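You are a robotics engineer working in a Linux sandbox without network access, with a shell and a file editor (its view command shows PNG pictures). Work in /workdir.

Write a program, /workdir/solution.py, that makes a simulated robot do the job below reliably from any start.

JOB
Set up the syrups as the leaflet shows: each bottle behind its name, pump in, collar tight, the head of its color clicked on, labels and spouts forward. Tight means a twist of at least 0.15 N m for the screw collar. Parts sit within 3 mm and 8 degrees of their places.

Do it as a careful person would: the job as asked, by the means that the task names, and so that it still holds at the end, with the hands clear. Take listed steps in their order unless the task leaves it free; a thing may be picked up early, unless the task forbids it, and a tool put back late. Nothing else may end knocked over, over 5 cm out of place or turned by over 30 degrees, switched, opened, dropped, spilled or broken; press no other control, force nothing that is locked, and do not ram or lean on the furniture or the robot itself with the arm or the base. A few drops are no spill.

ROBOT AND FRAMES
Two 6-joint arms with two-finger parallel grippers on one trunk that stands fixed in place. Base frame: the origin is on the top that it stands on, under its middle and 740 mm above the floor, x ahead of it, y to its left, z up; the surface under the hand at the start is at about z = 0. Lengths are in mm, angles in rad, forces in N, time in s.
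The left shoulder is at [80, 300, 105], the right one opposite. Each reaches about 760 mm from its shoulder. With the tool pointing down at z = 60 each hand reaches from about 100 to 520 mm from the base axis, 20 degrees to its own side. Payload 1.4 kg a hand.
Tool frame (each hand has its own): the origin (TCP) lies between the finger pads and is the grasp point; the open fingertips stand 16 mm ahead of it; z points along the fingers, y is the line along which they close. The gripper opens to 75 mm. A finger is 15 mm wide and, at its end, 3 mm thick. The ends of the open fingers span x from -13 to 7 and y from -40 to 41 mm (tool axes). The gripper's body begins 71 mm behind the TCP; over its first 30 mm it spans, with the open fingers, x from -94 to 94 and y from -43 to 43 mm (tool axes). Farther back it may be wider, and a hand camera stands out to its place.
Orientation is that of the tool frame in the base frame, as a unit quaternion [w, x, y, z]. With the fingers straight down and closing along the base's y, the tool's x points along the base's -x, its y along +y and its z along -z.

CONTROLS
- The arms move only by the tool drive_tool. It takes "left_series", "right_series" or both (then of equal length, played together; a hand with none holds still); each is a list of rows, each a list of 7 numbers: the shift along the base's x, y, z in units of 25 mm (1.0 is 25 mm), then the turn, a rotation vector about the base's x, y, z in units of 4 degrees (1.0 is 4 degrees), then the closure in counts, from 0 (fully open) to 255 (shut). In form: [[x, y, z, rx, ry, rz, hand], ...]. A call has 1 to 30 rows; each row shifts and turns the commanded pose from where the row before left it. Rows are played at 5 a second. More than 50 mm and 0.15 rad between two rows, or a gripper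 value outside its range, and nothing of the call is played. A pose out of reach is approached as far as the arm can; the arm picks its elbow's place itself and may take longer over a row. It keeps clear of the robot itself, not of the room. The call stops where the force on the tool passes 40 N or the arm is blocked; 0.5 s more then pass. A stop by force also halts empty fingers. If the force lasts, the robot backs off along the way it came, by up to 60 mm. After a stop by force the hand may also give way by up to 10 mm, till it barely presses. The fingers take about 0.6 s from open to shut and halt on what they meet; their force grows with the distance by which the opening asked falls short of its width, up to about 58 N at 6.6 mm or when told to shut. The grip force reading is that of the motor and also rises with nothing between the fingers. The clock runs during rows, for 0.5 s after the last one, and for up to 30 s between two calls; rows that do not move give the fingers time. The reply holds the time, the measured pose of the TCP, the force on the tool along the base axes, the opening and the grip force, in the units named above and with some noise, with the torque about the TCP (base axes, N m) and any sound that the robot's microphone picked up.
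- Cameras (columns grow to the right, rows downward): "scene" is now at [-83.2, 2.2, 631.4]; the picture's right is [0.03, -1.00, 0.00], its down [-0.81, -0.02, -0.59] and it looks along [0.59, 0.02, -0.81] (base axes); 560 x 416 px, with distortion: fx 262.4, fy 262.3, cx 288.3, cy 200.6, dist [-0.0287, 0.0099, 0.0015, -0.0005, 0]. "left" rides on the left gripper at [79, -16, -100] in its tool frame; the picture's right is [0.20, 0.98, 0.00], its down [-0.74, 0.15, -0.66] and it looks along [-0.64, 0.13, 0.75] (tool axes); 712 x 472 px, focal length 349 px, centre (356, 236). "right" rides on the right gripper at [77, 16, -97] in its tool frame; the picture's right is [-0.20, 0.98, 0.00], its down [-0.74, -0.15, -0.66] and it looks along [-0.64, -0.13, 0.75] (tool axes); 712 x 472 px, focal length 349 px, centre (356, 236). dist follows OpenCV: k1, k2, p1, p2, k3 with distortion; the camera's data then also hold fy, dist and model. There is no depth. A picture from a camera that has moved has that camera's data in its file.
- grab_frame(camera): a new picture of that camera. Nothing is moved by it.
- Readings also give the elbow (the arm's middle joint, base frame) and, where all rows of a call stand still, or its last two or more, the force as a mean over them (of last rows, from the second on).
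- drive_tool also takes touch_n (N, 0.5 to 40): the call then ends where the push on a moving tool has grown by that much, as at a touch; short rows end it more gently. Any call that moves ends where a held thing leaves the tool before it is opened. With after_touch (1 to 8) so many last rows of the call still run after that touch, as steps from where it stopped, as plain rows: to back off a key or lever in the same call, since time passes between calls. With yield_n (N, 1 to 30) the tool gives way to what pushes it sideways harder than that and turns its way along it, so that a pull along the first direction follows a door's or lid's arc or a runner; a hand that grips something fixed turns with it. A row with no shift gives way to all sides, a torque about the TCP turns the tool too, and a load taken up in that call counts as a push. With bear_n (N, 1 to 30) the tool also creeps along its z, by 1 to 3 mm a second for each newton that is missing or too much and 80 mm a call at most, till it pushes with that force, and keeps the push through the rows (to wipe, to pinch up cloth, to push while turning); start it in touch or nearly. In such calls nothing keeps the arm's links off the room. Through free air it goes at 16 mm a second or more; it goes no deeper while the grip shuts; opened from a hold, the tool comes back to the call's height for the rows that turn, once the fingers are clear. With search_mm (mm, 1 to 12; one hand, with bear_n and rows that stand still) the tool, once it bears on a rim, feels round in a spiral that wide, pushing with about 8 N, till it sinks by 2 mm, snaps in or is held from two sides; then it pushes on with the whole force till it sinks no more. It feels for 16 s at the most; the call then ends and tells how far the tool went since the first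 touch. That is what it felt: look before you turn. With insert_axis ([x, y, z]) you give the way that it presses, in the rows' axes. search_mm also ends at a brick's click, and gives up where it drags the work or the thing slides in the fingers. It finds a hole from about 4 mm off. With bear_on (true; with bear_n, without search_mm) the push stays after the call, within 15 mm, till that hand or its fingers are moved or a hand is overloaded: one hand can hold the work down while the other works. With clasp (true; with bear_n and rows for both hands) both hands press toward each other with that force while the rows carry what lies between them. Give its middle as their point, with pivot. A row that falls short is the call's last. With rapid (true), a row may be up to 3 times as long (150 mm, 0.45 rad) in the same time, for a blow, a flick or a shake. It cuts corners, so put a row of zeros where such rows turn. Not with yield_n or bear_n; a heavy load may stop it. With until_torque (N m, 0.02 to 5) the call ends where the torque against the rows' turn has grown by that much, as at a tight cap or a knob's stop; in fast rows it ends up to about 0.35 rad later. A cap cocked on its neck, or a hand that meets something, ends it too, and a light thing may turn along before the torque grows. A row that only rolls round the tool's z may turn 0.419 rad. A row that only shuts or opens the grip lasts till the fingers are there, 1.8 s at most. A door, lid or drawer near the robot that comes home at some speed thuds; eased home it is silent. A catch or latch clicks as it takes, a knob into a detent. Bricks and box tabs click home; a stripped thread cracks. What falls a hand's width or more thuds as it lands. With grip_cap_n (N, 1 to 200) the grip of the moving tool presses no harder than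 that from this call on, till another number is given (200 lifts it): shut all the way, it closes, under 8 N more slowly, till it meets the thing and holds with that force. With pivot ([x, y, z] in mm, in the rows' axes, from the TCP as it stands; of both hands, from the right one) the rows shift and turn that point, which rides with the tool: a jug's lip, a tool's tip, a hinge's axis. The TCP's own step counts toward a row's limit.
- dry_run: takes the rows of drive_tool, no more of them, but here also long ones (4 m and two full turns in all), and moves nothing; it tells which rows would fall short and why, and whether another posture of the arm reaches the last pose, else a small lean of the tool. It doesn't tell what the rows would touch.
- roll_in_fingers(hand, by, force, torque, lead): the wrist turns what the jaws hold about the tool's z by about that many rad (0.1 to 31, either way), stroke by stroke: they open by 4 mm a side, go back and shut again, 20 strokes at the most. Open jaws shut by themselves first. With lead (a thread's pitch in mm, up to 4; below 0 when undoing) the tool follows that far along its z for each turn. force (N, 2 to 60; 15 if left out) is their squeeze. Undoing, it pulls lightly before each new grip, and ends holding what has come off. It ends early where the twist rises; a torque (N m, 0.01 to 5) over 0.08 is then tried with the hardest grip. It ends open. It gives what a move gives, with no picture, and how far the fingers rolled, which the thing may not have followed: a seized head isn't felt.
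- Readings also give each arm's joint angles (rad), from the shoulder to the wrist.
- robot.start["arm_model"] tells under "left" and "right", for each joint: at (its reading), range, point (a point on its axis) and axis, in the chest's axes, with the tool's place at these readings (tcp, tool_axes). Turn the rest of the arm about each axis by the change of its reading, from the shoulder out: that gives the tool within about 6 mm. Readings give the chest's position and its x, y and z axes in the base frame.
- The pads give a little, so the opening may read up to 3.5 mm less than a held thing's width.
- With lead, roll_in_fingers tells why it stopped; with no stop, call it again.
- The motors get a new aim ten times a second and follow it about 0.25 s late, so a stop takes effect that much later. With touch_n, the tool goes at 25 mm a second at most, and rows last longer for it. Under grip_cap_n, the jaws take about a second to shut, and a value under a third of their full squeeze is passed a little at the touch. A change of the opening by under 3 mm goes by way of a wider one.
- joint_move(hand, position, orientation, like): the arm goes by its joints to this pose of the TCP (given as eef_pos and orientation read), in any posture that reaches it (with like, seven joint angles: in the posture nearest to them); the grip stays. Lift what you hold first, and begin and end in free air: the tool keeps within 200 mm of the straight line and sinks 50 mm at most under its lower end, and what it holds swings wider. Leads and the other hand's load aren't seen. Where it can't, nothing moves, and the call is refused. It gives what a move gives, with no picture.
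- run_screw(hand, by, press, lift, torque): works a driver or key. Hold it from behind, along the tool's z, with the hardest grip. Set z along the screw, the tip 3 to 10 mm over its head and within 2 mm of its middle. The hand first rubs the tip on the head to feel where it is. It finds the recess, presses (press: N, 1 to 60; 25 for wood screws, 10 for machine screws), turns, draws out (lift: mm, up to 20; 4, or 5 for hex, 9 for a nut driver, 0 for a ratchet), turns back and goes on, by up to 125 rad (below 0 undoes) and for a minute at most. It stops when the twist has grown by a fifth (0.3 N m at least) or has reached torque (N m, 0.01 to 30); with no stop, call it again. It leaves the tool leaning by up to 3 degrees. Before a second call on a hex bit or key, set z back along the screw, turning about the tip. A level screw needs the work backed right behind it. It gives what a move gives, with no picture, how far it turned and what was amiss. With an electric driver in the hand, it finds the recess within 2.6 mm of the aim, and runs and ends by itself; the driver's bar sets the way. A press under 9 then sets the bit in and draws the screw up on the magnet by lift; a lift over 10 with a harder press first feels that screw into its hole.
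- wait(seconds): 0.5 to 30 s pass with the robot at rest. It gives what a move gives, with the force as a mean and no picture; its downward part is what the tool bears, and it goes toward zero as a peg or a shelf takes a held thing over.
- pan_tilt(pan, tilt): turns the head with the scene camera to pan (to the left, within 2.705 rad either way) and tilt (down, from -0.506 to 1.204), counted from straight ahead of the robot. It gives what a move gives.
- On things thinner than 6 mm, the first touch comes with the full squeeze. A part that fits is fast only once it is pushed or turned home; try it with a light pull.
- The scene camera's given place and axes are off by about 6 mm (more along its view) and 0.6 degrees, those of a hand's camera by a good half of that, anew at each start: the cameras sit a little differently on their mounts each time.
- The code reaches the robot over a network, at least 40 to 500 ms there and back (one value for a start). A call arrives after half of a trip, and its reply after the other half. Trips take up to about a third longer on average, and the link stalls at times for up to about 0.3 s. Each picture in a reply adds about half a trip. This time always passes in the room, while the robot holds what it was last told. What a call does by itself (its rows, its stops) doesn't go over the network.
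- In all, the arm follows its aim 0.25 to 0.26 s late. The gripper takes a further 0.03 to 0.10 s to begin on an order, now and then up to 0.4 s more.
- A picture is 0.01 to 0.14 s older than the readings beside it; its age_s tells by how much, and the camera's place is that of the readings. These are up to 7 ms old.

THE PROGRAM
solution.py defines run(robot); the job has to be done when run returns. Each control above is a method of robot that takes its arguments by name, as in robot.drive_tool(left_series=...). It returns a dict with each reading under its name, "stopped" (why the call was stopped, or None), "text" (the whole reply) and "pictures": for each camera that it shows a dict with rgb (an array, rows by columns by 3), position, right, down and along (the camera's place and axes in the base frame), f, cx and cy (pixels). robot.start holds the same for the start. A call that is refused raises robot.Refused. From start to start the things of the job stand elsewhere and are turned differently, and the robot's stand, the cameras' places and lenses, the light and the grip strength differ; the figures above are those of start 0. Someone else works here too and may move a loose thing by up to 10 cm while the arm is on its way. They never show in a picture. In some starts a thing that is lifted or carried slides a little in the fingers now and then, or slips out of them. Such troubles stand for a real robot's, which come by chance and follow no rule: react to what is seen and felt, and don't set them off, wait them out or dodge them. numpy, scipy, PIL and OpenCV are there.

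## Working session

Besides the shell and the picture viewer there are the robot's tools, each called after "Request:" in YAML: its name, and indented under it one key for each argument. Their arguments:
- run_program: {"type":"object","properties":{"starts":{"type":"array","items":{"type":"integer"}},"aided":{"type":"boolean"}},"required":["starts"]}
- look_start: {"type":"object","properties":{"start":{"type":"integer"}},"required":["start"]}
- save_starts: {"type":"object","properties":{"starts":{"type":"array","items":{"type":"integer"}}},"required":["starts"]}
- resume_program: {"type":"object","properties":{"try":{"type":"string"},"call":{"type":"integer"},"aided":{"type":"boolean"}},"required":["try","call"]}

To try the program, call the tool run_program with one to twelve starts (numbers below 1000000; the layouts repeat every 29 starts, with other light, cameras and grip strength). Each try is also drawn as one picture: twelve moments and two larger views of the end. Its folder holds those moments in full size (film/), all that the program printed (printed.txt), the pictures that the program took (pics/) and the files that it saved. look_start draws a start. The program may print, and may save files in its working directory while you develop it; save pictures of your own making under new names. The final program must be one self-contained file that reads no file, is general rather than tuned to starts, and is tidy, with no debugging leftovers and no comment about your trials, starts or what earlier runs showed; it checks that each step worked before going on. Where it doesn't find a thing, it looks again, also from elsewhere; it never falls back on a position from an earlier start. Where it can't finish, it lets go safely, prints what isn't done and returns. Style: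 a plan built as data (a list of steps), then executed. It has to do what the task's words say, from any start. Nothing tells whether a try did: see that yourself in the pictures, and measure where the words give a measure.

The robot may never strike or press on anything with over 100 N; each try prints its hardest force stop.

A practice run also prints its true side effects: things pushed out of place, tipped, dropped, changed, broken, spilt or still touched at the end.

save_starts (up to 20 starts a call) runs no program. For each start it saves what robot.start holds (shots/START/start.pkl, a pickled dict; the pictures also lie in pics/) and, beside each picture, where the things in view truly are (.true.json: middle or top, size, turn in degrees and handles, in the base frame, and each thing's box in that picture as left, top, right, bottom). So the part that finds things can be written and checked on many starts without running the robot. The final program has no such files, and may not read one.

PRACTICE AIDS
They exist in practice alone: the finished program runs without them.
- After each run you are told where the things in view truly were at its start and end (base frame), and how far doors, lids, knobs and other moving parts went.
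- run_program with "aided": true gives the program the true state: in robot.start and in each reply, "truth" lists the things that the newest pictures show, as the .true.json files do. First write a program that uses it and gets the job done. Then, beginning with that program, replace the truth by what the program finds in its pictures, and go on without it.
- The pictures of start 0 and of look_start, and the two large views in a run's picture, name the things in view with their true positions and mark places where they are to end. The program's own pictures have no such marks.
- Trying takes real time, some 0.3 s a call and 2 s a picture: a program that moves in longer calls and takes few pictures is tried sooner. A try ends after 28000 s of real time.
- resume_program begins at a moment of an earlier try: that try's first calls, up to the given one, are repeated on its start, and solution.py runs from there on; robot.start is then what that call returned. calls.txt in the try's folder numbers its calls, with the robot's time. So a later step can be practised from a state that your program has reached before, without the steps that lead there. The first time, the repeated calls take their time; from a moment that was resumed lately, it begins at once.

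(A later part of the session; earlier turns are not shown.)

```bash
cd /workdir; cat src/55_things.py; cat src/60_world.py | head -150
```

```text
# ------------------------------------------------------------------ things

LEAFLET_LEAN = np.arctan2(LEAFLET_DEPTH, LEAFLET_HEIGHT)
BLOCKS = {
    "bottle": [drum(BOTTLE_RADIUS, 0, 120), drum(21, 120, 133), drum(NECK_RADIUS, 133, BOTTLE_HEIGHT)],
    "pump": [drum(3, 0, 78), drum(9, 78, PUMP_FLANGE), drum(13, PUMP_FLANGE, PUMP_FLANGE + 2),
             drum(7, PUMP_FLANGE, PUMP_BOSS), drum(4, PUMP_BOSS, PUMP_LENGTH)],
    "collar": [drum(COLLAR_RADIUS, 0, COLLAR_HEIGHT)],
    "head": [drum(HEAD_RADIUS, 0, HEAD_HEIGHT), box((-SPOUT_LENGTH, -10), (-3.5, 3.5), (11, 22))],
    "rack": [box((BOARD_FRONT, BOARD_BACK), (-BOARD_HALF, BOARD_HALF), (0, BOARD_TOP)),
             Block(Pose(vec(-42, 0, 23), rot_y(45 * DEG)), vec(4, 158, 14))]
    + [drum(CUP_RADIUS + 1, BOARD_TOP, CUP_RIM, *cup_offset(slot)[:2]) for slot in range(4)],
    "stand": [box((-TRAY_HALF, TRAY_HALF), (-STAND_HALF, STAND_HALF), (0, 5)),
              box((-SHELF_HALF, SHELF_HALF), (-STAND_HALF, STAND_HALF), (STAND_TOP - 5, STAND_TOP))]
    + [box((-SHELF_HALF, SHELF_HALF), (y - 3, y + 3), (0, STAND_TOP)) for y in (-107.5, 107.5)],
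    "leaflet": [Block(Pose(vec(LEAFLET_DEPTH / 2 + 5, 0, LEAFLET_HEIGHT / 2), rot_y(LEAFLET_LEAN)),
                      vec(8, LEAFLET_HALF, np.hypot(LEAFLET_DEPTH, LEAFLET_HEIGHT) / 2)),
                box((0, 195), (-LEAFLET_HALF, LEAFLET_HALF), (0, 5))],
}


@dataclass(frozen=True)
class Site:
    """A place for a thing: in a host's frame or, without a host, on the table."""
    host: object
    local: Pose

    @property
    def pose(self):
        return self.host.pose @ self.local if self.host else self.local

    def turned(self, angle):
        return Site(self.host, self.local.swung(angle, self.local.p))


def cup_site(rack, slot):
    return Site(rack, Pose(cup_offset(slot) + CUP_FLOOR * UP))


def hole_site(stand, hole):
    return Site(stand, standing(0, (1.5 - hole) * PUMP_SPACING, STAND_TOP - PUMP_FLANGE))


def seat_site(bottle, kind):
    """Where a part goes on a bottle in the rack, facing forward."""
    height = {"pump": PUMP_SEAT, "collar": COLLAR_LOOSE, "head": HEAD_SEAT}[kind]
    return Site(bottle, standing(0, 0, height, -bottle.local.yaw))


class Thing:
    """A thing on the table, or in a host that takes it along: another thing or a hand."""

    def __init__(self, kind, shape, flavour=""):
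        self.kind, self.shape, self.flavour = kind, shape, flavour
        self.has_corners = kind not in ("bottle", "pump", "collar")
        self.host, self.local = None, standing(0, 0)
        self.moved = False      # whether someone has moved it since its front was seen
        self.names = ()         # of a rack: the flavours on its tags
        self.sealed = False     # of a bottle: whether its collar is tight
        self.screwed = 0.0      # of a collar: how far it has been turned
        self.balked = False     # of a held thing: whether it would not go into its place as it is held

    def __str__(self):
        return f"{self.flavour} {self.kind}".strip()

    @property
    def site(self):
        return Site(self.host, self.local)

    @site.setter
    def site(self, site):
        self.host, self.local = site.host, site.local

    @property
    def pose(self):
        return self.site.pose

    @pose.setter
    def pose(self, pose):
        self.local = self.host.pose.inverse() @ pose if self.host else pose

    def hand_to(self, host):
        pose = self.pose
        self.host = host
        self.pose = pose

    def rides_on(self, host):
        return self.host is host or isinstance(self.host, Thing) and self.host.rides_on(host)

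    def blocks(self, pose=None):
        pose = pose or self.pose
        return [block.placed(pose) for block in BLOCKS[self.kind]]


# ----------------------------------------------------------------- finding

TABLE_LOW, TABLE_HIGH = vec(70, -630), vec(700, 630)
SURE = 0.33     # the share of a shape's edges that has to show


def outline_of(thing):
    """A thing's shape; of a bottle or a head, just the part that looks the same from all sides."""
    plain = {"bottle": sleeve_shape, "head": head_body_shape}
    return plain[thing.kind](thing.flavour) if thing.kind in plain else thing.shape


def nearest_views(views, shape, pose, count):
    """The views that show most of a shape, and from closest."""
    def worth(view):
        points = drawn_edges(view, shape, pose)[0]
        return view.shows(view.project(points)).mean() / norm(points.mean(0) - view.camera.p)

    worths = np.array([worth(view) for view in views])
    return [views[k] for k in np.argsort(-worths)[:count] if worths[k] > 0]


def presence(shape, pose, views, solids):
    """How well a shape's edges show at a pose (0 to 1), and how much of it the views hold in all."""
    total = np.sum([edge_evidence(v, shape, pose, 2.5, solids.hide) for v in views] + [[[0], [0]]], 0)
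    return total[0, 0] / (total[1, 0] + 0.15), total[1, 0]


def search(shape, views, solids, yaws=(0.0,), step=6.0, low=TABLE_LOW, high=TABLE_HIGH, rise=0.0):
    """Where a shape stands on the table: (presence, pose) of each likely place, the best first.

    rise: how far the table's height may be off."""
    side = 18
    shifts = step * (np.mgrid[:side, :side, :1].reshape(3, -1).T - (side / 2, side / 2, 0))
    tiles = [np.arange(a, b, side * step) + side * step / 2 for a, b in zip(low, high)]
    guesses = []
    for x, y in itertools.product(*tiles):
        places = vec(x, y, 0) + shifts
        free = (solids.distance(places + 12 * UP) > 8) & (places[:, :2] <= high).all(1)
        worths = np.array([v.shows(v.project(places + 30 * UP)).mean() / norm(v.camera.p - (x, y, 0))
                           for v in views])
        near = [views[k] for k in np.argsort(-worths)[:6] if worths[k] > 0]
        for yaw in yaws if near else ():
            met, seen = np.sum([edge_evidence(v, shape, standing(x, y, 0, yaw), 0.7 * step, solids.hide, shifts)
                                for v in near], 0)
            scores = free * met / (seen + 0.4)
            guesses += [(scores[k], standing(*places[k], yaw)) for k in np.argsort(-scores)[:12]]
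    tried, found = [], []
    for score, guess in sorted(guesses, key=lambda entry: -entry[0]):
        if score < 0.2 or len(tried) == 10:
            break
        if all(norm(guess.p - other.p) > 3 * step for other in tried):
            tried.append(guess)
            near = nearest_views(views, shape, guess, 6)
            if near:
                spread = (step, step, rise, 0, 0, 4 * (len(yaws) > 1))
                pose = fit_shape(shape, guess, spread, near, hidden=solids.hide).pose
                found.append((presence(shape, pose, near, solids)[0], pose))
    found.sort(key=lambda entry: -entry[0])
    return [(score, pose) for k, (score, pose) in enumerate(found)
            if all(norm((pose.p - other.p)[:2]) > 22 for _, other in found[:k])]


def centred_views(thing, views, solids):
    """Copies of the views that show a thing, their cameras moved so that it shows just where it is taken to be."""
    shape, centred = outline_of(thing), []
    for view in nearest_views(views, shape, thing.pose, 6):
        seen = fit_shape(shape, thing.pose, (3, 3, 3, 0, 0, 0), [view], hidden=solids.hide).pose
        if presence(shape, seen, [view], solids)[0] > 0.25:
            centred.append(copy(view))
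            centred[-1].camera = view.camera.shifted(thing.pose.p - seen.p)
    return centred


def spout_yaw(head, views, solids):
    """A head's yaw from where its spout stands out from its body, and the doubt left."""
    yaws, spout = head.pose.yaw + np.arange(0, 360, 4) * DEG, spout_shape(head.flavour)
    body = Solids(head.blocks()[:1])

    def unclear(view, points):
        eye = SimpleNamespace(camera=view.camera, arms=view.arms[:0])
        return solids.hide(view, points) | body.hide(eye, 2 * points - view.camera.p)

    met, seen = np.sum([[edge_evidence(view, spout, standing(*head.pose.p, yaw), 2.5, unclear) for yaw in yaws]
                        for view in views], 0)[..., 0].T
    scores = met - 0.25 * seen
    guess = standing(*head.pose.p, yaws[scores.argmax()])
    yaw = fit_shape(head.shape, guess, (0.5, 0.5, 0.5, 0, 0, 5), views, (5, 3, 2), solids.hide).pose.yaw
    return yaw, abs(wrap(yaws[scores >= scores.max() - 0.05] - yaw)).max()


def label_yaw(bottle, views, solids):
    """A bottle's yaw from where its sleeve shows and where the label covers it, and the doubt left."""
    angles = np.arange(360) * DEG
    around = np.array([toward(a) for a in angles])
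    votes = np.zeros(360)
    for view in views:
        rings = bottle.pose(np.outer((91, 78, 64, 52), UP))[:, None] + BOTTLE_RADIUS * around
        pixels = view.project(rings)
        sleeve = view.sample(bottle.flavour, pixels)
        seen = view.shows(pixels) & ~solids.hide(view, rings.reshape(-1, 3)).reshape(4, -1)
        to_eye = view.camera.p - rings[2]
        weight = ramp((unit(to_eye) * around).sum(1), 0.2, 0.7) * (200 / norm(to_eye)) ** 2
        votes += weight * seen[0] * (seen[1:] * (sleeve[0] * (1 - sleeve[1:]) - sleeve[1:])).mean(0)
    covered = abs(wrap(angles[:, None] + np.pi - angles)) < LABEL_HALF
    scores = covered @ votes
    likely = angles[scores >= scores.max() - max(0.8 * abs(votes).max(), 1e-6)]
    yaw = np.angle(np.exp(1j * likely).sum())
    return yaw, abs(wrap(likely - yaw)).max()


def tag_names(rack, views):
    """The flavours on the rack's tags, from left to right."""
    x, z = np.mean([TAG_FOOT, TAG_TOP], 0)
    spots = rack([[cup_offset(slot) + (x + d, y, z + d) for y in range(-30, 31, 10) for d in (-6, 6)]
                  for slot in range(4)])
    seen = {name: sum((v.sample(name, v.project(spots)) * v.shows(v.project(spots))).sum(1) for v in views)
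            for name in FLAVOURS}
    return max(itertools.permutations(FLAVOURS),
               key=lambda names: sum(seen[name][slot] for slot, name in enumerate(names)))


# ------------------------------------------------------------------- world

SAFE_HEIGHT = 235.0
UNSEEN = [box((100, 900), (-900, 900), (0, 180)), box((480, 900), (-900, 900), (0, 280))]
THINGS_IN_ALL = 19
CROSSING = 40.0     # how far a hand may pass the other one toward that one's side
# Poses of the left hand above everything, mirrored for the right one:
# bearing and distance from the arm's base, tilt, and heading counted from that bearing.
REST = (65, 270, 0, 0)
SURVEY = ((40, 390, 0, -85), (55, 220, 0, -105), (30, 170, 0, 0), (5, 200, 0, 80), (-50, 230, 0, 105),
          (-52, 400, 0, 75), (-48, 400, 28, 30), (-40, 420, 58, 10), (-62, 380, 0, -75),
          (-15, 340, 0, -90), (0, 340, 48, -20), (-60, 330, 62, 45), (-50, 150, 0, -10), (-10, 160, 0, -10))
# For the search: the grid's step, and the yaws to try in degrees.
SEARCHES = {"bottle": (7, [0]), "collar": (6, [0]), "head": (6, [0]), "rack": (10, range(-24, 25, 4)),
            "stand": (10, range(-50, 51, 5)), "leaflet": (12, range(-18, 19, 3))}


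class World:
    """The arms and what is known of the things round them."""

    def __init__(self, robot):
        self.link = Link(robot)
        self.arms = [Arm(self.link, hand) for hand in ("left", "right")]
        self.things = []
        self.fixed = [drum(50, 0, 80), drum(35, 80, 300, -30), box((-400, -35), (-90, 90), (0, 700))]
        for arm in self.arms:
            x, y, _ = arm.model.base
            self.fixed += [box((x - 40, x + 40), (y - 103, y + 103), (0, 62)), drum(55, 0, 130, x, y),
                           box((-900, 900), sorted((700 * arm.side, 900 * arm.side)), (0, 900))]
        self.unseen = UNSEEN
        self.head_camera_error = Pose(np.zeros(3))
        self.open_views = {}

    def other(self, arm):
        return self.arms[arm is self.arms[0]]

    def every(self, kind):
        return [thing for thing in self.things if thing.kind == kind]

    def the(self, kind, flavour=""):
        for thing in self.every(kind):
            if thing.flavour == flavour:
                return thing
        raise Failure(f"the {flavour} {kind} was not found".replace("  ", " "))

    def part_of(self, host, kind=None):
        return next((t for t in self.things if t.host is host and kind in (None, t.kind)), None)

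    def with_riders(self, thing):
        return [thing] + [t for t in self.things if t.rides_on(thing)]

    def solids(self, without=(), more=()):
        blocks = [block for thing in self.things if thing not in without for block in thing.blocks()]
        return Solids(self.fixed + self.unseen + blocks + list(more))

    def space(self, arm):
        """The room for an arm as it is now, with what it holds."""
        held = self.part_of(arm)
        space = partial(Space, arm.model, self.solids([held]), self.other(arm).spheres(), arm.opening)
        if held is None:
            return space()
        return space(held.blocks(held.local), held.pose.lean + 8 * DEG if held.kind == "bottle" else np.pi)

    def workspace(self, arm, solids, opening):
        """The room for an empty hand among solids once the other one is at rest."""
        other = self.other(arm)
        return Space(arm.model, solids, other.spheres(self.high_pose(other, *REST)), opening)

    # ---- moving about

    def fly(self, arm, pose, effort=2500):
        """Take a hand to a pose, the slower the closer it passes things. Gives whether there was a way."""
        space, goal = self.space(arm), arm.model.motors_for(pose)
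        if joint_room(goal) < 0:
            return False
        if joint_distance(goal, arm.aimed) < 1:
            return True
        route = space.route(arm.aimed, goal, effort)
        if route is None:
            return False
        steps = np.clip([8 + 0.7 * space.gaps(q).min() for q in route], 8, 26 if self.part_of(arm) else 38)
        arm.follow([arm.model.tool(q) for q in route], steps, 2)
        if not arm.model.load:
            arm.trim_order()
        return True

    def travel(self, arm, pose, may_send_away=True):
        """Take a hand to a pose, sending the other one off if need be."""
        if may_send_away:
            self.make_room(arm, [pose], 8)
            if self.fly(arm, pose):
                return
            self.park(self.other(arm), False)
        if not self.fly(arm, pose):
            raise Failure(f"the {arm.hand} arm has no free way")

    def make_room(self, arm, poses, margin=20):
        """Send the other arm to rest if it is too near some poses, or if the two would cross."""
        other = self.other(arm)
        crossed = arm.side * (other.pose.p - poses[0].p)[1] > CROSSING
        if crossed or arm_gaps(np.vstack([arm.spheres(pose) for pose in poses]), other.spheres()).min() < margin:
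            self.park(other, False)

    def park(self, arm, may_send_away=True):
        self.travel(arm, self.high_pose(arm, *REST), may_send_away)

    @staticmethod
    def high_pose(arm, angle, distance, tilt, heading):
        point = arm.model.base * (1, 1, 0) + distance * toward(arm.side * angle * DEG) + SAFE_HEIGHT * UP
        return leaned_to_reach(arm.model, tool_pose(point, arm.side * (angle + heading) * DEG, tilt * DEG))

    # ---- looking

    def look(self, arm):
        view = arm.look()
        view.arms = np.vstack([self.other(arm).spheres(), arm.spheres()[-UPPER_ARM_SPHERES:]])
        return view

    def overview(self):
        picture = self.link.call("grab_frame", camera="scene")["pictures"]["scene"]
        view = View(picture, self.head_camera_error @ read_camera(picture))
        view.arms = np.vstack([arm.spheres() for arm in self.arms])
        return view

    def aim_camera(self, arm, marks, subjects, liked, keep_off=()):
        """Take a hand to where its camera has some marks in plain sight.

        liked: the headings to look along; keep_off: spheres where the other arm will be."""
        if self.part_of(arm):
            return False
        template, mount, other_hand = self.open_views[arm], arm.model.mount(), self.other(arm).pose.p
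        keep_off = np.vstack([np.reshape(keep_off, (-1, 4)), self.other(arm).spheres()])
        space = Space(arm.model, self.solids(), keep_off, FULL_OPENING)
        screens, middle = self.solids(subjects), marks.mean(0)
        poses = [arm.aim]
        for heading, tilt, distance, drop in itertools.product(
                range(-130, 131, 13), range(5, 96, 15), (190, 240, 310), (0, 30)):
            tool = tool_pose(middle, heading * DEG, tilt * DEG)
            poses.append(tool.shifted(-tool.R @ (mount.p + distance * unit(vec(drop - 10, 0, 0) - mount.p))))
        options = []
        for pose in poses:
            q, camera = arm.model.motors_for(pose), pose @ mount
            if joint_room(q) > 3 * DEG:
                framed = template.shows(template.project(marks, camera))
                off = abs(wrap(bearing(middle - camera.p) - np.array(liked))).min()
                way = joint_distance(q, arm.aimed)
                cost = 1.5 * off ** 2 + norm(middle - camera.p) / 250 + way / 3000 + 0.1 * (way > 1)
                crossed = arm.side * (other_hand - pose.p)[1] > CROSSING
                options.append((cost + 4 * (1 - framed.mean()) + 2 * crossed, framed, pose))
        best = []
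```

```bash
cd /workdir; cat src/60_world.py | tail -n +151
```

```text
        for cost, framed, pose in sorted(options, key=lambda option: option[0]):
            if len(best) == 6 and cost >= best[-1][0]:
                break
            hidden = screens.hide(SimpleNamespace(camera=pose @ mount, arms=keep_off), marks)
            cost += 4 * (framed & hidden).mean() + 2 * space.strain([pose], 10)
            if cost < np.inf and (framed & ~hidden).mean() > 0.3:
                best = sorted(best + [(cost, pose)], key=lambda option: option[0])[:6]
        arm.open()
        return any(self.fly(arm, pose, 200) for _, pose in best[:1] + best[2::3])

    # ---- knowing where things are

    def survey(self):
        """Look at the whole table with both hands, calibrate them, and find everything."""
        for arm in self.arms:
            pose = arm.pose
            arm.follow([leaned_to_reach(arm.model, pose.shifted(z * UP))
                        for z in np.linspace(0, SAFE_HEIGHT - pose.p[2], 5)[1:]], 25)
        self.link.call("pan_tilt", pan=0.0, tilt=0.95)
        views = self.tour()
        if attempt(self.find_all, views) or len(self.things) < THINGS_IN_ALL:
            self.things, self.unseen = [], UNSEEN
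            self.find_all(views + self.tour(aside=11))
        back = max(thing.pose.p[0] + (200 if thing.kind == "leaflet" else 60) for thing in self.things)
        self.unseen = [box((back, 1200), (-900, 900), (0, 900))]
        if not self.every("leaflet"):
            self.unseen.append(box((110, 600), (-300, 300), (0, 280)).placed(self.the("rack").pose))
        view, origin = self.overview(), Pose(np.zeros(3))
        fit = fit_shape(joined_shape(self.things, origin), origin, (12, 12, 12, 1, 1, 1), [view],
                        (14, 12, 9, 6, 4, 3, 2), Solids(self.fixed).hide, Pose(view.camera.p))
        self.head_camera_error = fit.pose.inverse()

    def tour(self, aside=0):
        """Views from all round, taken by the empty hands so many degrees aside from the usual stops."""
        views, arms = [], [arm for arm in self.arms if not self.part_of(arm)]
        for arm in arms[1:]:
            self.park(arm)
        for arm in arms:
            for angle, *stop in SURVEY:
                pose = self.high_pose(arm, angle + aside, *stop)
                if pose and self.fly(arm, pose, 600):
                    arm.open()
                    views.append(self.look(arm))
                    self.open_views[arm] = views[-1]
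            self.park(arm, False)
        return views

    def find_all(self, views):
        def add(kind, shape, flavour="", count=1, rise=0.0):
            for pose in self.places_of(Thing(kind, shape, flavour), views, rise=rise)[:count]:
                self.things.append(Thing(kind, shape, flavour))
                self.things[-1].pose = pose

        calibration, self.unseen = Calibration([arm.model for arm in self.arms], views), []
        for name in FLAVOURS:
            add("bottle", bottle_shape(name), name, rise=10)
        add("rack", rack_shape(["colour"] * 4), rise=10)
        if not self.every("rack"):
            self.unseen = UNSEEN
        rack = self.the("rack")
        rack.names = tag_names(rack.pose, views)
        rack.shape = rack_shape(rack.names)
        calibration.anchor(self.things)
        add("leaflet", leaflet_shape)
        add("stand", stand_shape)
        add("collar", collar_shape, count=4)
        for name in FLAVOURS:
            add("head", head_shape(name), name)
        for thing in self.things:
            self.find_front(thing, views)
        calibration.anchor(self.things)
        for stand, hole in itertools.product(self.every("stand"), range(4)):
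            self.things.append(Thing("pump", pump_shape))
            self.things[-1].site = hole_site(stand, hole)

    def places_of(self, thing, views, within=None, rise=0.0, least=SURE):
        """Where a thing may stand, the likeliest place first; within so many mm of where it was."""
        step, yaws = SEARCHES[thing.kind]
        region = (thing.pose.p[:2] - within, thing.pose.p[:2] + within) if within else (TABLE_LOW, TABLE_HIGH)
        found = search(outline_of(thing), views, self.solids(self.with_riders(thing)),
                       thing.pose.yaw + np.array(yaws) * DEG, step, *region, rise)
        return [pose for score, pose in found if score > least]

    def find_front(self, thing, views):
        """Find which way a head's spout or a bottle's label points. Gives the doubt left."""
        reader, solids = {"head": spout_yaw, "bottle": label_yaw}.get(thing.kind), self.solids([thing])
        views = centred_views(thing, views, solids) if reader else []
        if not views:
            return np.pi
        yaw, doubt = reader(thing, views, solids)
        thing.pose, thing.moved = thing.pose.swung(yaw - thing.pose.yaw, thing.pose.p), False
        return doubt

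    def sighted(self, things, views, spread=(3, 3, 1, 0, 0, 2), reaches=(9, 6, 4, 3, 2)):
        """The pose of the first of some things that sit together, as views show it; or None."""
        first, solids = things[0], self.solids(things)
        shape = joined_shape(things, first.pose)
        spread = (*spread[:5], spread[5] * first.has_corners)
        pose = fit_shape(shape, first.pose, spread, views, reaches, solids.hide).pose
        return pose if presence(shape, pose, views, solids)[0] > 0.25 else None

    def take_stock(self, view):
        """Look for whatever is no longer where it should show in a view. Gives what has moved."""
        moved = []
        for thing in [t for t in self.things if t.host is None and t.kind in SEARCHES]:
            solids = self.solids([thing])
            score, seen = presence(thing.shape, thing.pose, [view], solids)
            if seen < 0.4 or score > 0.45 or view.tool and norm(thing.pose.p - view.camera.p) > 450:
                continue
            nearby = fit_shape(thing.shape, thing.pose, (3, 3, 2, 0, 0, 0), [view], (5, 3, 2), solids.hide).pose
            if norm(nearby.p - thing.pose.p) < 7:
                score = max(score, presence(thing.shape, nearby, [view], solids)[0])
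            places = self.places_of(thing, [view], 125, least=max(0.42, score + 0.2)) if score < 0.4 else []
            if places and norm(places[0].p - thing.pose.p) > 7:
                print(f"The {thing} has been moved.")
                thing.pose, thing.moved = places[0], True
                moved.append(thing)
        return moved

    def follow_nudges(self, views):
        """Notice if the rack or the stand has been shifted a little, with all that is in it."""
        for base in self.every("rack") + self.every("stand"):
            group = self.with_riders(base)
            shape, solids = joined_shape(group, base.pose), self.solids(group)
            near = nearest_views(views, shape, base.pose, 4)
            score, seen = presence(shape, base.pose, near, solids)
            if seen > 0.45:
                pose = fit_shape(shape, base.pose, (8, 8, 0, 0, 0, 2), near, (9, 7, 5, 4, 3, 2), solids.hide).pose
                shift = norm(pose.p - base.pose.p) + 80 * abs(wrap(pose.yaw - base.pose.yaw))
                if shift > 4.5 and presence(shape, pose, near, solids)[0] > max(0.28, score + 0.03):
                    print(f"The {base} has shifted.")
                    base.pose = pose

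    def review(self):
        view = self.overview()
        moved = self.take_stock(view)
        self.follow_nudges([view])
        return moved

    def seats_for(self, thing):
        """The free sites in other things that can take a thing."""
        racked = [bottle for bottle in self.every("bottle") if bottle.host in self.every("rack")]
        sites = []
        if thing.kind == "bottle":
            sites = [cup_site(rack, slot) for rack in self.every("rack") for slot in range(4)]
        elif thing.kind == "pump":
            sites = [hole_site(stand, hole) for stand in self.every("stand") for hole in range(4)]
            sites += [seat_site(bottle, "pump") for bottle in racked]
        elif thing.kind in ("collar", "head"):
            sites = [seat_site(bottle, thing.kind) for bottle in racked if self.part_of(bottle, "pump")]
        others = [other.pose.p for other in self.every(thing.kind) if other is not thing]
        return [site for site in sites if all(norm(site.pose.p - other) > 20 for other in others)]

    def likeliest_site(self, thing, views, within):
        """Where a thing shows best, on the table or in another thing; or None."""
        solids, options = self.solids(self.with_riders(thing)), []
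        for pose in self.places_of(thing, views, within) if thing.kind in SEARCHES else ():
            options.append((presence(outline_of(thing), pose, views, solids)[0], Site(None, pose)))
        for site in self.seats_for(thing):
            screens = self.solids(self.with_riders(site.host) + [thing])
            near = nearest_views(views, thing.shape, site.pose, 4)
            if near and norm((site.pose.p - thing.pose.p)[:2]) < 60:
                pose = fit_shape(outline_of(thing), site.pose, (2, 2, 3, 0, 0, 0), near, (7, 5, 3, 2), screens.hide).pose
                score = presence(outline_of(thing), pose, near, screens)[0] + 0.08
                options.append((score, thing.site if norm(site.pose.p - thing.pose.p) < 8 and thing.host else site))
        score, site = max(options, key=lambda option: option[0], default=(0, None))
        return site if score > SURE else None

    def look_round(self, thing):
        """Views of where a thing was and of the table round it."""
        foot = thing.pose.p * (1, 1, 0)
        marks = foot + np.array([80 * toward(a) + 20 * UP for a in range(6)] + [(0, 0, z) for z in (20, 100, 180)])
        views = [self.overview()]
        for arm in self.arms:
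            self.aim_camera(arm, marks, [thing], [bearing(foot - arm.model.base)])
        return views + [self.look(arm) for arm in self.arms] + [self.overview()]

    def hunt(self, thing):
        """Find a thing again that is not where it was, looking from ever more places."""
        views = []
        for look, within in ((partial(self.look_round, thing), 160), (self.tour, None)):
            views += look()
            self.follow_nudges(views)
            site = self.likeliest_site(thing, views, within)
            if site:
                thing.site = site
                self.find_front(thing, views)
                return
        self.things = [t for t in self.things if t not in self.with_riders(thing)]
        raise Failure(f"the {thing} is nowhere to be seen")
```

```bash
cd /workdir; cat src/70_handling.py
```

```text
# --------------------------------------------------------- choosing grasps

@dataclass(frozen=True)
class Grip:
    height: float       # of the TCP over the thing's foot
    width: float        # what the fingers read when they hold it
    tilts: range        # degrees
    depth: float        # how far the thing sinks into or over its host
    touch: float        # the push (N) at which it counts as having landed
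    watched: tuple      # the heights over the table that have to be in sight as it goes in


GRIPS = {"bottle": Grip(142, 26.0, range(12, 72, 7), 28, 3.5, (40, 160)),
         "pump": Grip(146, 12.5, range(42, 80, 6), 126, 2.0, (85, 260)),
         "collar": Grip(22, 34.0, range(-9, 50, 8), 51, 2.5, (110, 245)),
         "head": Grip(22, 24.0, range(-9, 50, 8), 12, 2.5, (165, 250))}
HEADINGS = wrap(np.arange(0, 360, 10) * DEG)
FINGER_GAP, APPROACH, HOVER, OVERSHOOT = 23.0, 55.0, 10.0, 14.0
GRIP_FORCE = 45.0


def free_height(thing, host):
    """How high over its place a thing is free to move sideways."""
    return HOVER + (GRIPS[thing.kind].depth if host else 12)


def grasp(kind, heading, tilt):
    """A tool pose in a thing's frame that has the thing in the middle of the pads."""
    return tool_pose(GRIPS[kind].height * UP - 3 * np.cos(tilt * DEG) * toward(heading), heading, tilt * DEG)


def visit(tool, rise=0.0):
    """The poses that a hand passes as it comes to a grasp along its fingers and lifts from there."""
    lifts = np.linspace(rise + OVERSHOOT, 0, int(rise / 45) + 2)[:-1] if rise else ()
    return [tool] + [tool.shifted(z * UP) for z in lifts] + [backed(tool, d) for d in (APPROACH, APPROACH / 2)]


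def grasp_strains(world, thing, site, lifted=True):
    """How hard it is to take or leave a thing at a site, by arm, tilt and heading."""
    grip = GRIPS[thing.kind]
    solids = world.solids([thing], thing.blocks(site.pose))
    strains = np.full((2, len(grip.tilts), len(HEADINGS)), np.inf)
    for a, arm in enumerate(world.arms):
        space = world.workspace(arm, solids, grip.width + FINGER_GAP)
        for (t, tilt), (h, heading) in itertools.product(enumerate(grip.tilts), enumerate(HEADINGS)):
            across_spout = abs(np.sin(heading)) * (thing.kind == "head")
            if across_spout < 0.7:
                poses = visit(site.pose @ grasp(thing.kind, heading, tilt), lifted * free_height(thing, site.host))
                strains[a, t, h] = space.strain(poses) + abs(tilt - 15) / 100 + 0.3 * across_spout
        strains[a] += ramp(-arm.side * site.pose.p[1], 0, 300)
    return strains


def turn_cost(kind, angle):
    """What it costs to leave a thing turned by an angle from how it should stand."""
    off = abs(wrap(angle))
    return np.where(off < 0.01, 0, {"head": np.inf, "bottle": 0.5 + 0.3 * off}.get(kind, 0))


def best_transfer(kind, takes, leaves):
    """The cost of the best grasp that suits two sites, and its arm, tilt and heading."""
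    costs = takes[..., None] + leaves[..., None, :] + turn_cost(kind, HEADINGS - HEADINGS[:, None])
    a, t, h, _ = np.unravel_index(costs.argmin(), costs.shape)
    return costs.min(), a, grasp(kind, HEADINGS[h], GRIPS[kind].tilts[t])


def free_spots(world, thing):
    """Roomy sites on the table, those first that are near the thing and easy to reach."""
    grid = np.mgrid[130:470:40, -480:481:40, 0:1].reshape(3, -1).T.astype(float)
    solids = world.solids([thing])
    room = np.minimum(solids.distance(grid + (0, 0, 10)), solids.distance(grid + (-25, 0, 10)))
    reach = np.min([abs(norm((grid - arm.model.base)[:, :2]) - 330) for arm in world.arms], 0)
    cost = 0.25 * norm(grid - thing.pose.p) + reach - 2 * np.minimum(room, 70)
    return [Site(None, standing(*grid[k])) for k in np.argsort(cost) if room[k] > 45]


def stopover(world, thing, takes, leaves, suits=lambda site: True):
    """A spot on the table from which a thing can be taken to its site, and the grasp to get it there."""
    options = []
    for spot in itertools.islice(filter(suits, free_spots(world, thing)), 30):
        there = grasp_strains(world, thing, spot)
        cost, a, hold = best_transfer(thing.kind, takes, there)
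        cost += best_transfer(thing.kind, there, leaves)[0]
        if cost < np.inf:
            options.append((cost, world.arms[a], hold, spot))
            if len(options) == 3:
                break
    if not options:
        raise Failure(f"no grasp takes the {thing} to its place")
    return min(options, key=lambda option: option[0])[1:]


def suited_site(world, arm, thing, site, any_yaw=False):
    """The site, turned as is best for the thing as the hand now holds it; or None."""
    space, options = world.workspace(arm, world.solids([thing]), GRIPS[thing.kind].width + FINGER_GAP), []
    for angle in HEADINGS:
        turned = site.turned(angle)
        cost = 0.1 * abs(angle) if any_yaw else turn_cost(thing.kind, angle)
        if cost < np.inf:
            tool = turned.pose @ thing.local.inverse()
            options.append((cost + space.strain(visit(tool, free_height(thing, site.host)), -2, DEG), turned))
    cost, best = min(options, key=lambda option: option[0])
    return best if cost < np.inf else None


# ------------------------------------------------------- taking and leaving

def holds(arm, thing):
    return abs(arm.opening - GRIPS[thing.kind].width) < 5.5


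def confirm(world, thing, views):
    """A thing's pose as some fresh views show it. Fails if anything has been moved."""
    if any([world.take_stock(view) for view in views]):
        raise Failure("things have been moved")
    base = thing.host if thing.host and thing.kind != "bottle" else thing
    group, before = world.with_riders(base), base.pose
    if presence(joined_shape(group, before), before, views, world.solids(group))[1] < 0.12:
        return thing.pose
    seen = world.sighted(group, views)
    if seen is None or norm(seen.p - before.p) > 10:
        raise Missing(base)
    pose = seen @ before.inverse() @ thing.pose
    if base.host is None:
        base.pose = standing(*seen.p[:2], 0, seen.yaw)
    return pose


def come_near(world, arm, tool, opening, rise=0.0):
    world.make_room(arm, visit(tool, rise))
    arm.open(opening)
    world.travel(arm, backed(tool, APPROACH))


def close_on(world, arm, thing, hold, rise=0.0):
    """Shut the fingers on a thing, looking before each move. Gives its pose in the tool frame."""
    grip = GRIPS[thing.kind]
    come_near(world, arm, thing.pose @ hold, grip.width + FINGER_GAP, rise)
    for tolerance in (1.5, 1.0):
        seen = confirm(world, thing, [world.look(arm)])
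        arm.settle(seen @ hold, tolerance, step=12)
    held = arm.pose.inverse() @ seen
    arm.shut(GRIP_FORCE)
    if not holds(arm, thing):
        let_go(arm, grip.width)
        raise Missing(thing)
    return held.shifted(held(grip.height * UP) * (0, -1, 0))


def take(world, arm, thing, hold):
    rise = free_height(thing, thing.host)
    thing.site, thing.balked = Site(arm, close_on(world, arm, thing, hold, rise)), False
    arm.model.load = 0.3 * (thing.kind == "bottle")
    arm.shift((rise + OVERSHOOT) * UP, 12)


def let_go(arm, width):
    arm.open(width + FINGER_GAP)
    arm.line(backed(arm.aim, APPROACH), 12)


def measure_hold(world, arm, thing, views):
    """Find how the thing now sits in the fingers, where it may have slid or swung."""
    frame = standing(*arm.pose.p, bearing(arm.pose.R[:, 1]) - np.pi / 2)
    solids, inner, fits = world.solids([thing]), frame.inverse() @ thing.pose, []
    long = GRIPS[thing.kind].height > 100
    for slide, swing in itertools.product((0, -6, 5), (0, 3, -3, 7, -7, 12, -12) if long else (0, 10, -10)):
        guess = frame @ Pose(slide * UP, rot_y(swing * DEG)) @ inner
        spread = (2.5, 1.2, 2.5, 0.7, 2.0, 5 * thing.has_corners)
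        fit = fit_shape(thing.shape, guess, spread, views, (8, 5, 3, 2), solids.hide, frame)
        fits.append((fit.worth * (1 - 0.005 * abs(slide) - 0.005 * abs(swing)), fit.pose))
    pose = max(fits, key=lambda entry: entry[0])[1]
    if presence(thing.shape, pose, views, solids)[0] > 0.2:
        thing.pose = pose


def measure_site(world, site, views):
    """The site's pose in the same views as the held thing, so that their errors cancel."""
    parts = [world.part_of(site.host, kind) for kind in ("collar", "pump")]
    group = [part for part in parts + [site.host] if part][:2]
    if site.host.kind != "bottle":
        group = world.with_riders(site.host)
    seen = world.sighted(group, views, (2.5, 2.5, 1.5, 0.2, 0.2, 1), (7, 5, 3, 2))
    if seen is None and site.host.kind == "bottle":
        raise Missing(group[0])
    if seen is None:
        if world.review():
            raise Failure("things have been moved")
        return site.pose
    return standing(*(seen @ group[0].pose.inverse() @ site.pose).p, site.pose.yaw)


def line_up(world, arm, thing, site):
    """Bring the held thing straight over its site by both hands' cameras. Gives the pose to lower it to."""
    goal, rise = site.pose, free_height(thing, site.host)
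    for extra in (10, 0, 0, 0):
        arm.settle(goal.shifted((rise + extra) * UP) @ thing.local.inverse(), 1.5 + extra / 4, thing.local.p,
                   height_tolerance=4)
        views = [world.look(each) for each in world.arms]
        if any([world.take_stock(view) for view in views]):
            raise Failure("things have been moved")
        measure_hold(world, arm, thing, views)
        if site.host:
            goal = measure_site(world, site, views)
        if not extra and norm((goal.p - thing.pose.p)[:2]) < 3 and thing.pose.lean < 3 * DEG:
            break
    arm.settle(goal.shifted(rise * UP) @ thing.local.inverse(), 1.0, thing.local.p, height_tolerance=4)
    return goal


def steer(arm, tool, step):
    """Make one step, and take back part of any drift off the tool pose's upright line."""
    arm.play([arm.aim.nudged(step + arm.pose.gap_to(tool) * (0.6, 0.6, 0, 0.5, 0.5, 0.5))])


def lower(arm, thing, goal):
    """Lower the held thing until it lands. Gives how high over the goal that was."""
    tool, lags, shaken = goal @ thing.local.inverse(), [], 0
    while True:
        height = thing.pose.p[2] - goal.p[2]
        lags.append(arm.pose.p[2] - arm.aim.p[2])
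        pressed = lags[-1] - np.percentile(lags, 35)
        if height < -8 or len(lags) > 70:
            return height
        if pressed < max(3.5, -GRIPS[thing.kind].touch * arm.give()[2]):
            steer(arm, tool, vec(0, 0, -7 if 58 < height < 118 else -3.5 if height > 5 else -2, 0, 0, 0))
        elif height < 3 + 4 * (thing.kind == "head") or shaken == 2:
            return height
        else:
            shaken += 1
            aim = arm.aim
            arm.play([aim.shifted(2 * shaken * toward(a)) for a in np.arange(9) * np.pi / 4] + [aim] * 2)


def press_home(arm, tool, snaps):
    """Press ever harder, straight down, until one more snap has been heard."""
    for _ in range(14):
        if arm.link.snaps > snaps:
            break
        steer(arm, tool, 1.5 * arm.give())
    return arm.link.snaps > snaps


def column_marks(point, low, high, radius=16):
    return np.array([point * (1, 1, 0) + z * UP + radius * toward(a)
                     for z in np.linspace(low, high, 6) for a in np.arange(4) * np.pi / 2])


def put(world, arm, thing, site):
    """Take the held thing to a site, set it there under the other hand's eye, and let go."""
    grip, rise, helper = GRIPS[thing.kind], free_height(thing, site.host), world.other(arm)
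    tool = site.pose @ thing.local.inverse()
    in_rack = site.host and site.host.kind != "stand"
    top = site.pose.p[2] + rise
    marks = column_marks(site.pose.p, *(grip.watched if in_rack else (top - 20, top + 0.7 * grip.height)))
    sideways = [bearing(side * tool.R[:, 1]) for side in (1, -1)]
    subjects = [thing] + (world.with_riders(site.host) if in_rack and thing.kind != "bottle" else [site.host])
    swept = np.vstack([arm.spheres(pose) for pose in visit(tool, rise)])
    crossing = arm.side * (arm.pose.p - site.pose.p)[1] < -CROSSING
    posted = not crossing and world.aim_camera(helper, marks, subjects, sideways, swept)
    if world.take_stock(world.look(helper)) if posted else world.review():
        raise Failure("things have been moved")
    post = helper.aimed
    world.travel(arm, tool.shifted((rise + OVERSHOOT) * UP))
    if not posted or helper.aimed is not post:
        if not world.aim_camera(helper, marks, subjects, sideways, swept):
            world.make_room(arm, visit(tool, rise))
    for count in range(3):
        goal, snaps = line_up(world, arm, thing, site), arm.link.snaps
        height = lower(arm, thing, goal)
        if in_rack and thing.kind == "head":
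            seated = height < 8.5 and press_home(arm, goal @ thing.local.inverse(), snaps)
        else:
            seated = -7 < height < (4 if site.host else 4 + 8 * count)
        if seated:
            break
        arm.line(arm.pose, 4)
        arm.line(goal.shifted(rise * UP) @ thing.local.inverse(), 8)
    else:
        thing.balked = True
        raise Failure(f"the {thing} did not go into its place")
    arm.line(arm.pose.shifted(-UP), 4)
    thing.hand_to(site.host)
    thing.pose, arm.model.load = standing(*site.pose.p, thing.pose.yaw), 0.0
    let_go(arm, grip.width)


def set_aside(world, arm):
    """Leave what a hand holds in a safe place: a pump in the stand, anything else on the table."""
    thing = world.part_of(arm)
    sites = free_spots(world, thing)[:40]
    if thing.kind == "pump":
        sites = [site for site in world.seats_for(thing) if site.host.kind == "stand"]
    for site in sites:
        site = suited_site(world, arm, thing, site, any_yaw=True)
        if site:
            return put(world, arm, thing, site)
    raise Failure(f"there is no place to leave the {thing}")


def empty_hands(world):
    for arm in world.arms:
        if world.part_of(arm):
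            set_aside(world, arm)


def bring(world, things, site):
    """Bring the handiest of some like things to a site, by way of the table if one grasp won't do."""
    for _ in range(3):
        for held in things:
            suited = held.host in world.arms and not held.balked and suited_site(world, held.host, held, site)
            if suited:
                return put(world, held.host, held, suited)
        empty_hands(world)
        world.review()
        if things[0].kind == "head" and things[0].moved:
            world.find_front(things[0], world.look_round(things[0]))
        leaves = grasp_strains(world, things[0], site)
        options = []
        for thing in things:
            takes = grasp_strains(world, thing, thing.site)
            options.append((*best_transfer(thing.kind, takes, leaves), thing, takes))
        cost, a, hold, thing, takes = min(options, key=lambda option: (option[0], option[4].min()))
        if cost < np.inf:
            take(world, world.arms[a], thing, hold)
        elif thing.kind == "pump" or takes.min() + leaves.min() == np.inf:
            break
        else:
            arm, hold, spot = stopover(world, thing, takes, leaves)
            take(world, arm, thing, hold)
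            put(world, arm, thing, suited_site(world, arm, thing, spot) or spot)
    raise Failure(f"no hand can bring the {things[0]} to its place")


# ----------------------------------------------------------------- turning

FREE_THREAD, WHOLE_THREAD = 660 * DEG, 1250 * DEG     # a collar turns at least and at most so far
SPIN_GRIP, TWIST_GRIP, TIGHT_TWIST = 22.0, 35.0, 0.28
HOLD_OPENING, HOLD_APPROACH, TWIST_OPENING = 68.0, 42.0, 49.0
TWIST_DEPTH = 3.5       # how much deeper than for lifting a collar is gripped, as it will sink


def best_sweep(strains, steps, worth, wanted=1):
    """In strains by (..., heading): the cheapest run of headings, each step of it being worth something.

    Gives its cost, the index of its first heading, and its signed number of steps."""
    worst, best = strains, (np.inf, None, 0)
    for count in range(1, abs(steps) + 1):
        signed = count * np.sign(steps)
        worst = np.maximum(worst, np.roll(strains, -signed, -1))
        cost = worst.min() - worth * count + 3 * max(wanted - count, 0)
        if cost < best[0]:
            best = cost, np.unravel_index(worst.argmin(), worst.shape), signed
    return best


def swing(arm, goal, axis, opening=None, **options):
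    """Turn the hand about an upright line to a goal, after setting its fingers to an opening."""
    aim = arm.aim
    angle = wrap(bearing(goal.R[:, 1]) - bearing(aim.R[:, 1]))
    rest = aim.gap_to(goal.swung(-angle, axis))
    rows = paced([aim.nudged(t * rest).swung(t * angle, axis) for t in np.linspace(0, 1, 21)], 12)
    pause = 2 * (opening is not None and arm.set_opening(opening))
    arm.play([aim] * pause + rows + rows[-1:], **options)


def turn(world, thing, angle):
    """Turn a thing where it stands, as far toward an angle as one grasp allows. Gives how far."""
    strains = grasp_strains(world, thing, thing.site, lifted=False)
    steps = int(np.sign(angle) * min(np.ceil(abs(angle) / (10 * DEG)), 14))
    cost, index, steps = best_sweep(strains, steps, 0.25)
    if cost == np.inf:
        raise Failure(f"no hand can turn the {thing}")
    arm, grip = world.arms[index[0]], GRIPS[thing.kind]
    close_on(world, arm, thing, grasp(thing.kind, HEADINGS[index[2]], grip.tilts[index[1]]))
    start, axis = arm.pose, thing.pose.p
    angle = np.clip(angle, -abs(steps) * 10 * DEG, abs(steps) * 10 * DEG)
    world.make_room(arm, [pose for t in (0.3, 0.6, 1) for pose in visit(start.swung(t * angle, axis))], 15)
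    swing(arm, arm.aim.swung(angle, axis), axis)
    arm.settle(start.swung(angle, axis), 2.0, tries=2)
    let_go(arm, grip.width)
    return angle


def plan_twist(world, bottle, collar, without=()):
    """How one hand can hold a bottle while the other turns its collar.

    Gives the turning arm, its first grasp, the angle of a stroke, and the other hand's pose; or None."""
    tilts, solids, front = GRIPS["collar"].tilts, world.solids(without), bottle.host.pose.yaw
    site = Site(bottle, standing(0, 0, COLLAR_LOOSE - TWIST_DEPTH))
    strains = grasp_strains(world, collar, site, lifted=False)
    best, least = None, np.inf
    for a, arm in enumerate(world.arms):
        holder = world.other(arm)
        space = world.workspace(holder, solids, HOLD_OPENING)
        grasps = {(t, h): site.pose @ grasp("collar", HEADINGS[h], tilts[t])
                  for t, h in np.argwhere(strains[a] < np.inf)}
        bodies = {index: np.vstack([arm.spheres(pose, TWIST_OPENING) for pose in visit(tool)[:2]])
                  for index, tool in grasps.items()}
        for heading, tilt, height in itertools.product(range(-96, 97, 8), (76, 83, 90, 95), (86, 101, 111)):
            hold = tool_pose(bottle.pose(height * UP), front + heading * DEG, tilt * DEG)
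            hold = backed(hold, 2)
            strain = space.strain([hold, backed(hold, HOLD_APPROACH), backed(hold, HOLD_APPROACH / 2)])
            if strain == np.inf:
                continue
            spheres, beside = holder.spheres(hold, 54), strains[a].copy()
            for index, body in bodies.items():
                gap = arm_gaps(body, spheres).min()
                beside[index] += 4 * np.exp(-gap / 6) if gap > 9 else np.inf
            cost, index, steps = best_sweep(beside, -12, 0.2, 3)
            if cost + strain < least:
                best, least = (arm, grasps[index], steps * 10 * DEG, hold), cost + strain
    return best


def screw_down(arm, collar, first, stroke):
    """Spin a collar down in whole strokes, then in short steps until it takes a firm twist from two grips."""
    axis, lead, idle = collar.pose.p, arm.aim.p - arm.pose.p, []

    def twist(angle, force):
        swing(arm, first.swung(angle, axis).shifted(lead / 2), axis, 0, grip_cap_n=force)
        if not holds(arm, collar):
            raise Missing(collar)
        idle.append(arm.read("ft_torque")[2])
        return idle[-1] - np.clip(np.median(idle), 0.05, 0.2) > TIGHT_TWIST

    firm = False
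    while collar.screwed < WHOLE_THREAD:
        was_firm, angle = firm, 0.0
        steps = [stroke] if collar.screwed - stroke < FREE_THREAD and not firm else (
            [-5 * DEG] * 5 if firm else [stroke / round(stroke / (-11 * DEG))] * round(stroke / (-11 * DEG)))
        for step in steps:
            angle, collar.screwed = angle + step, collar.screwed - step
            firm = twist(angle, SPIN_GRIP if step == stroke else TWIST_GRIP)
            if firm:
                break
        swing(arm, first.shifted(lead), axis, TWIST_OPENING)
        if firm and was_firm:
            return
        miss = first.p - arm.pose.p
        lead = np.clip(lead + 0.5 * miss, -6, 6)
        if norm(miss) > 3.5:
            arm.line(first.shifted(lead))
    collar.screwed = FREE_THREAD
    raise Failure("the collar turns without getting tight")
```

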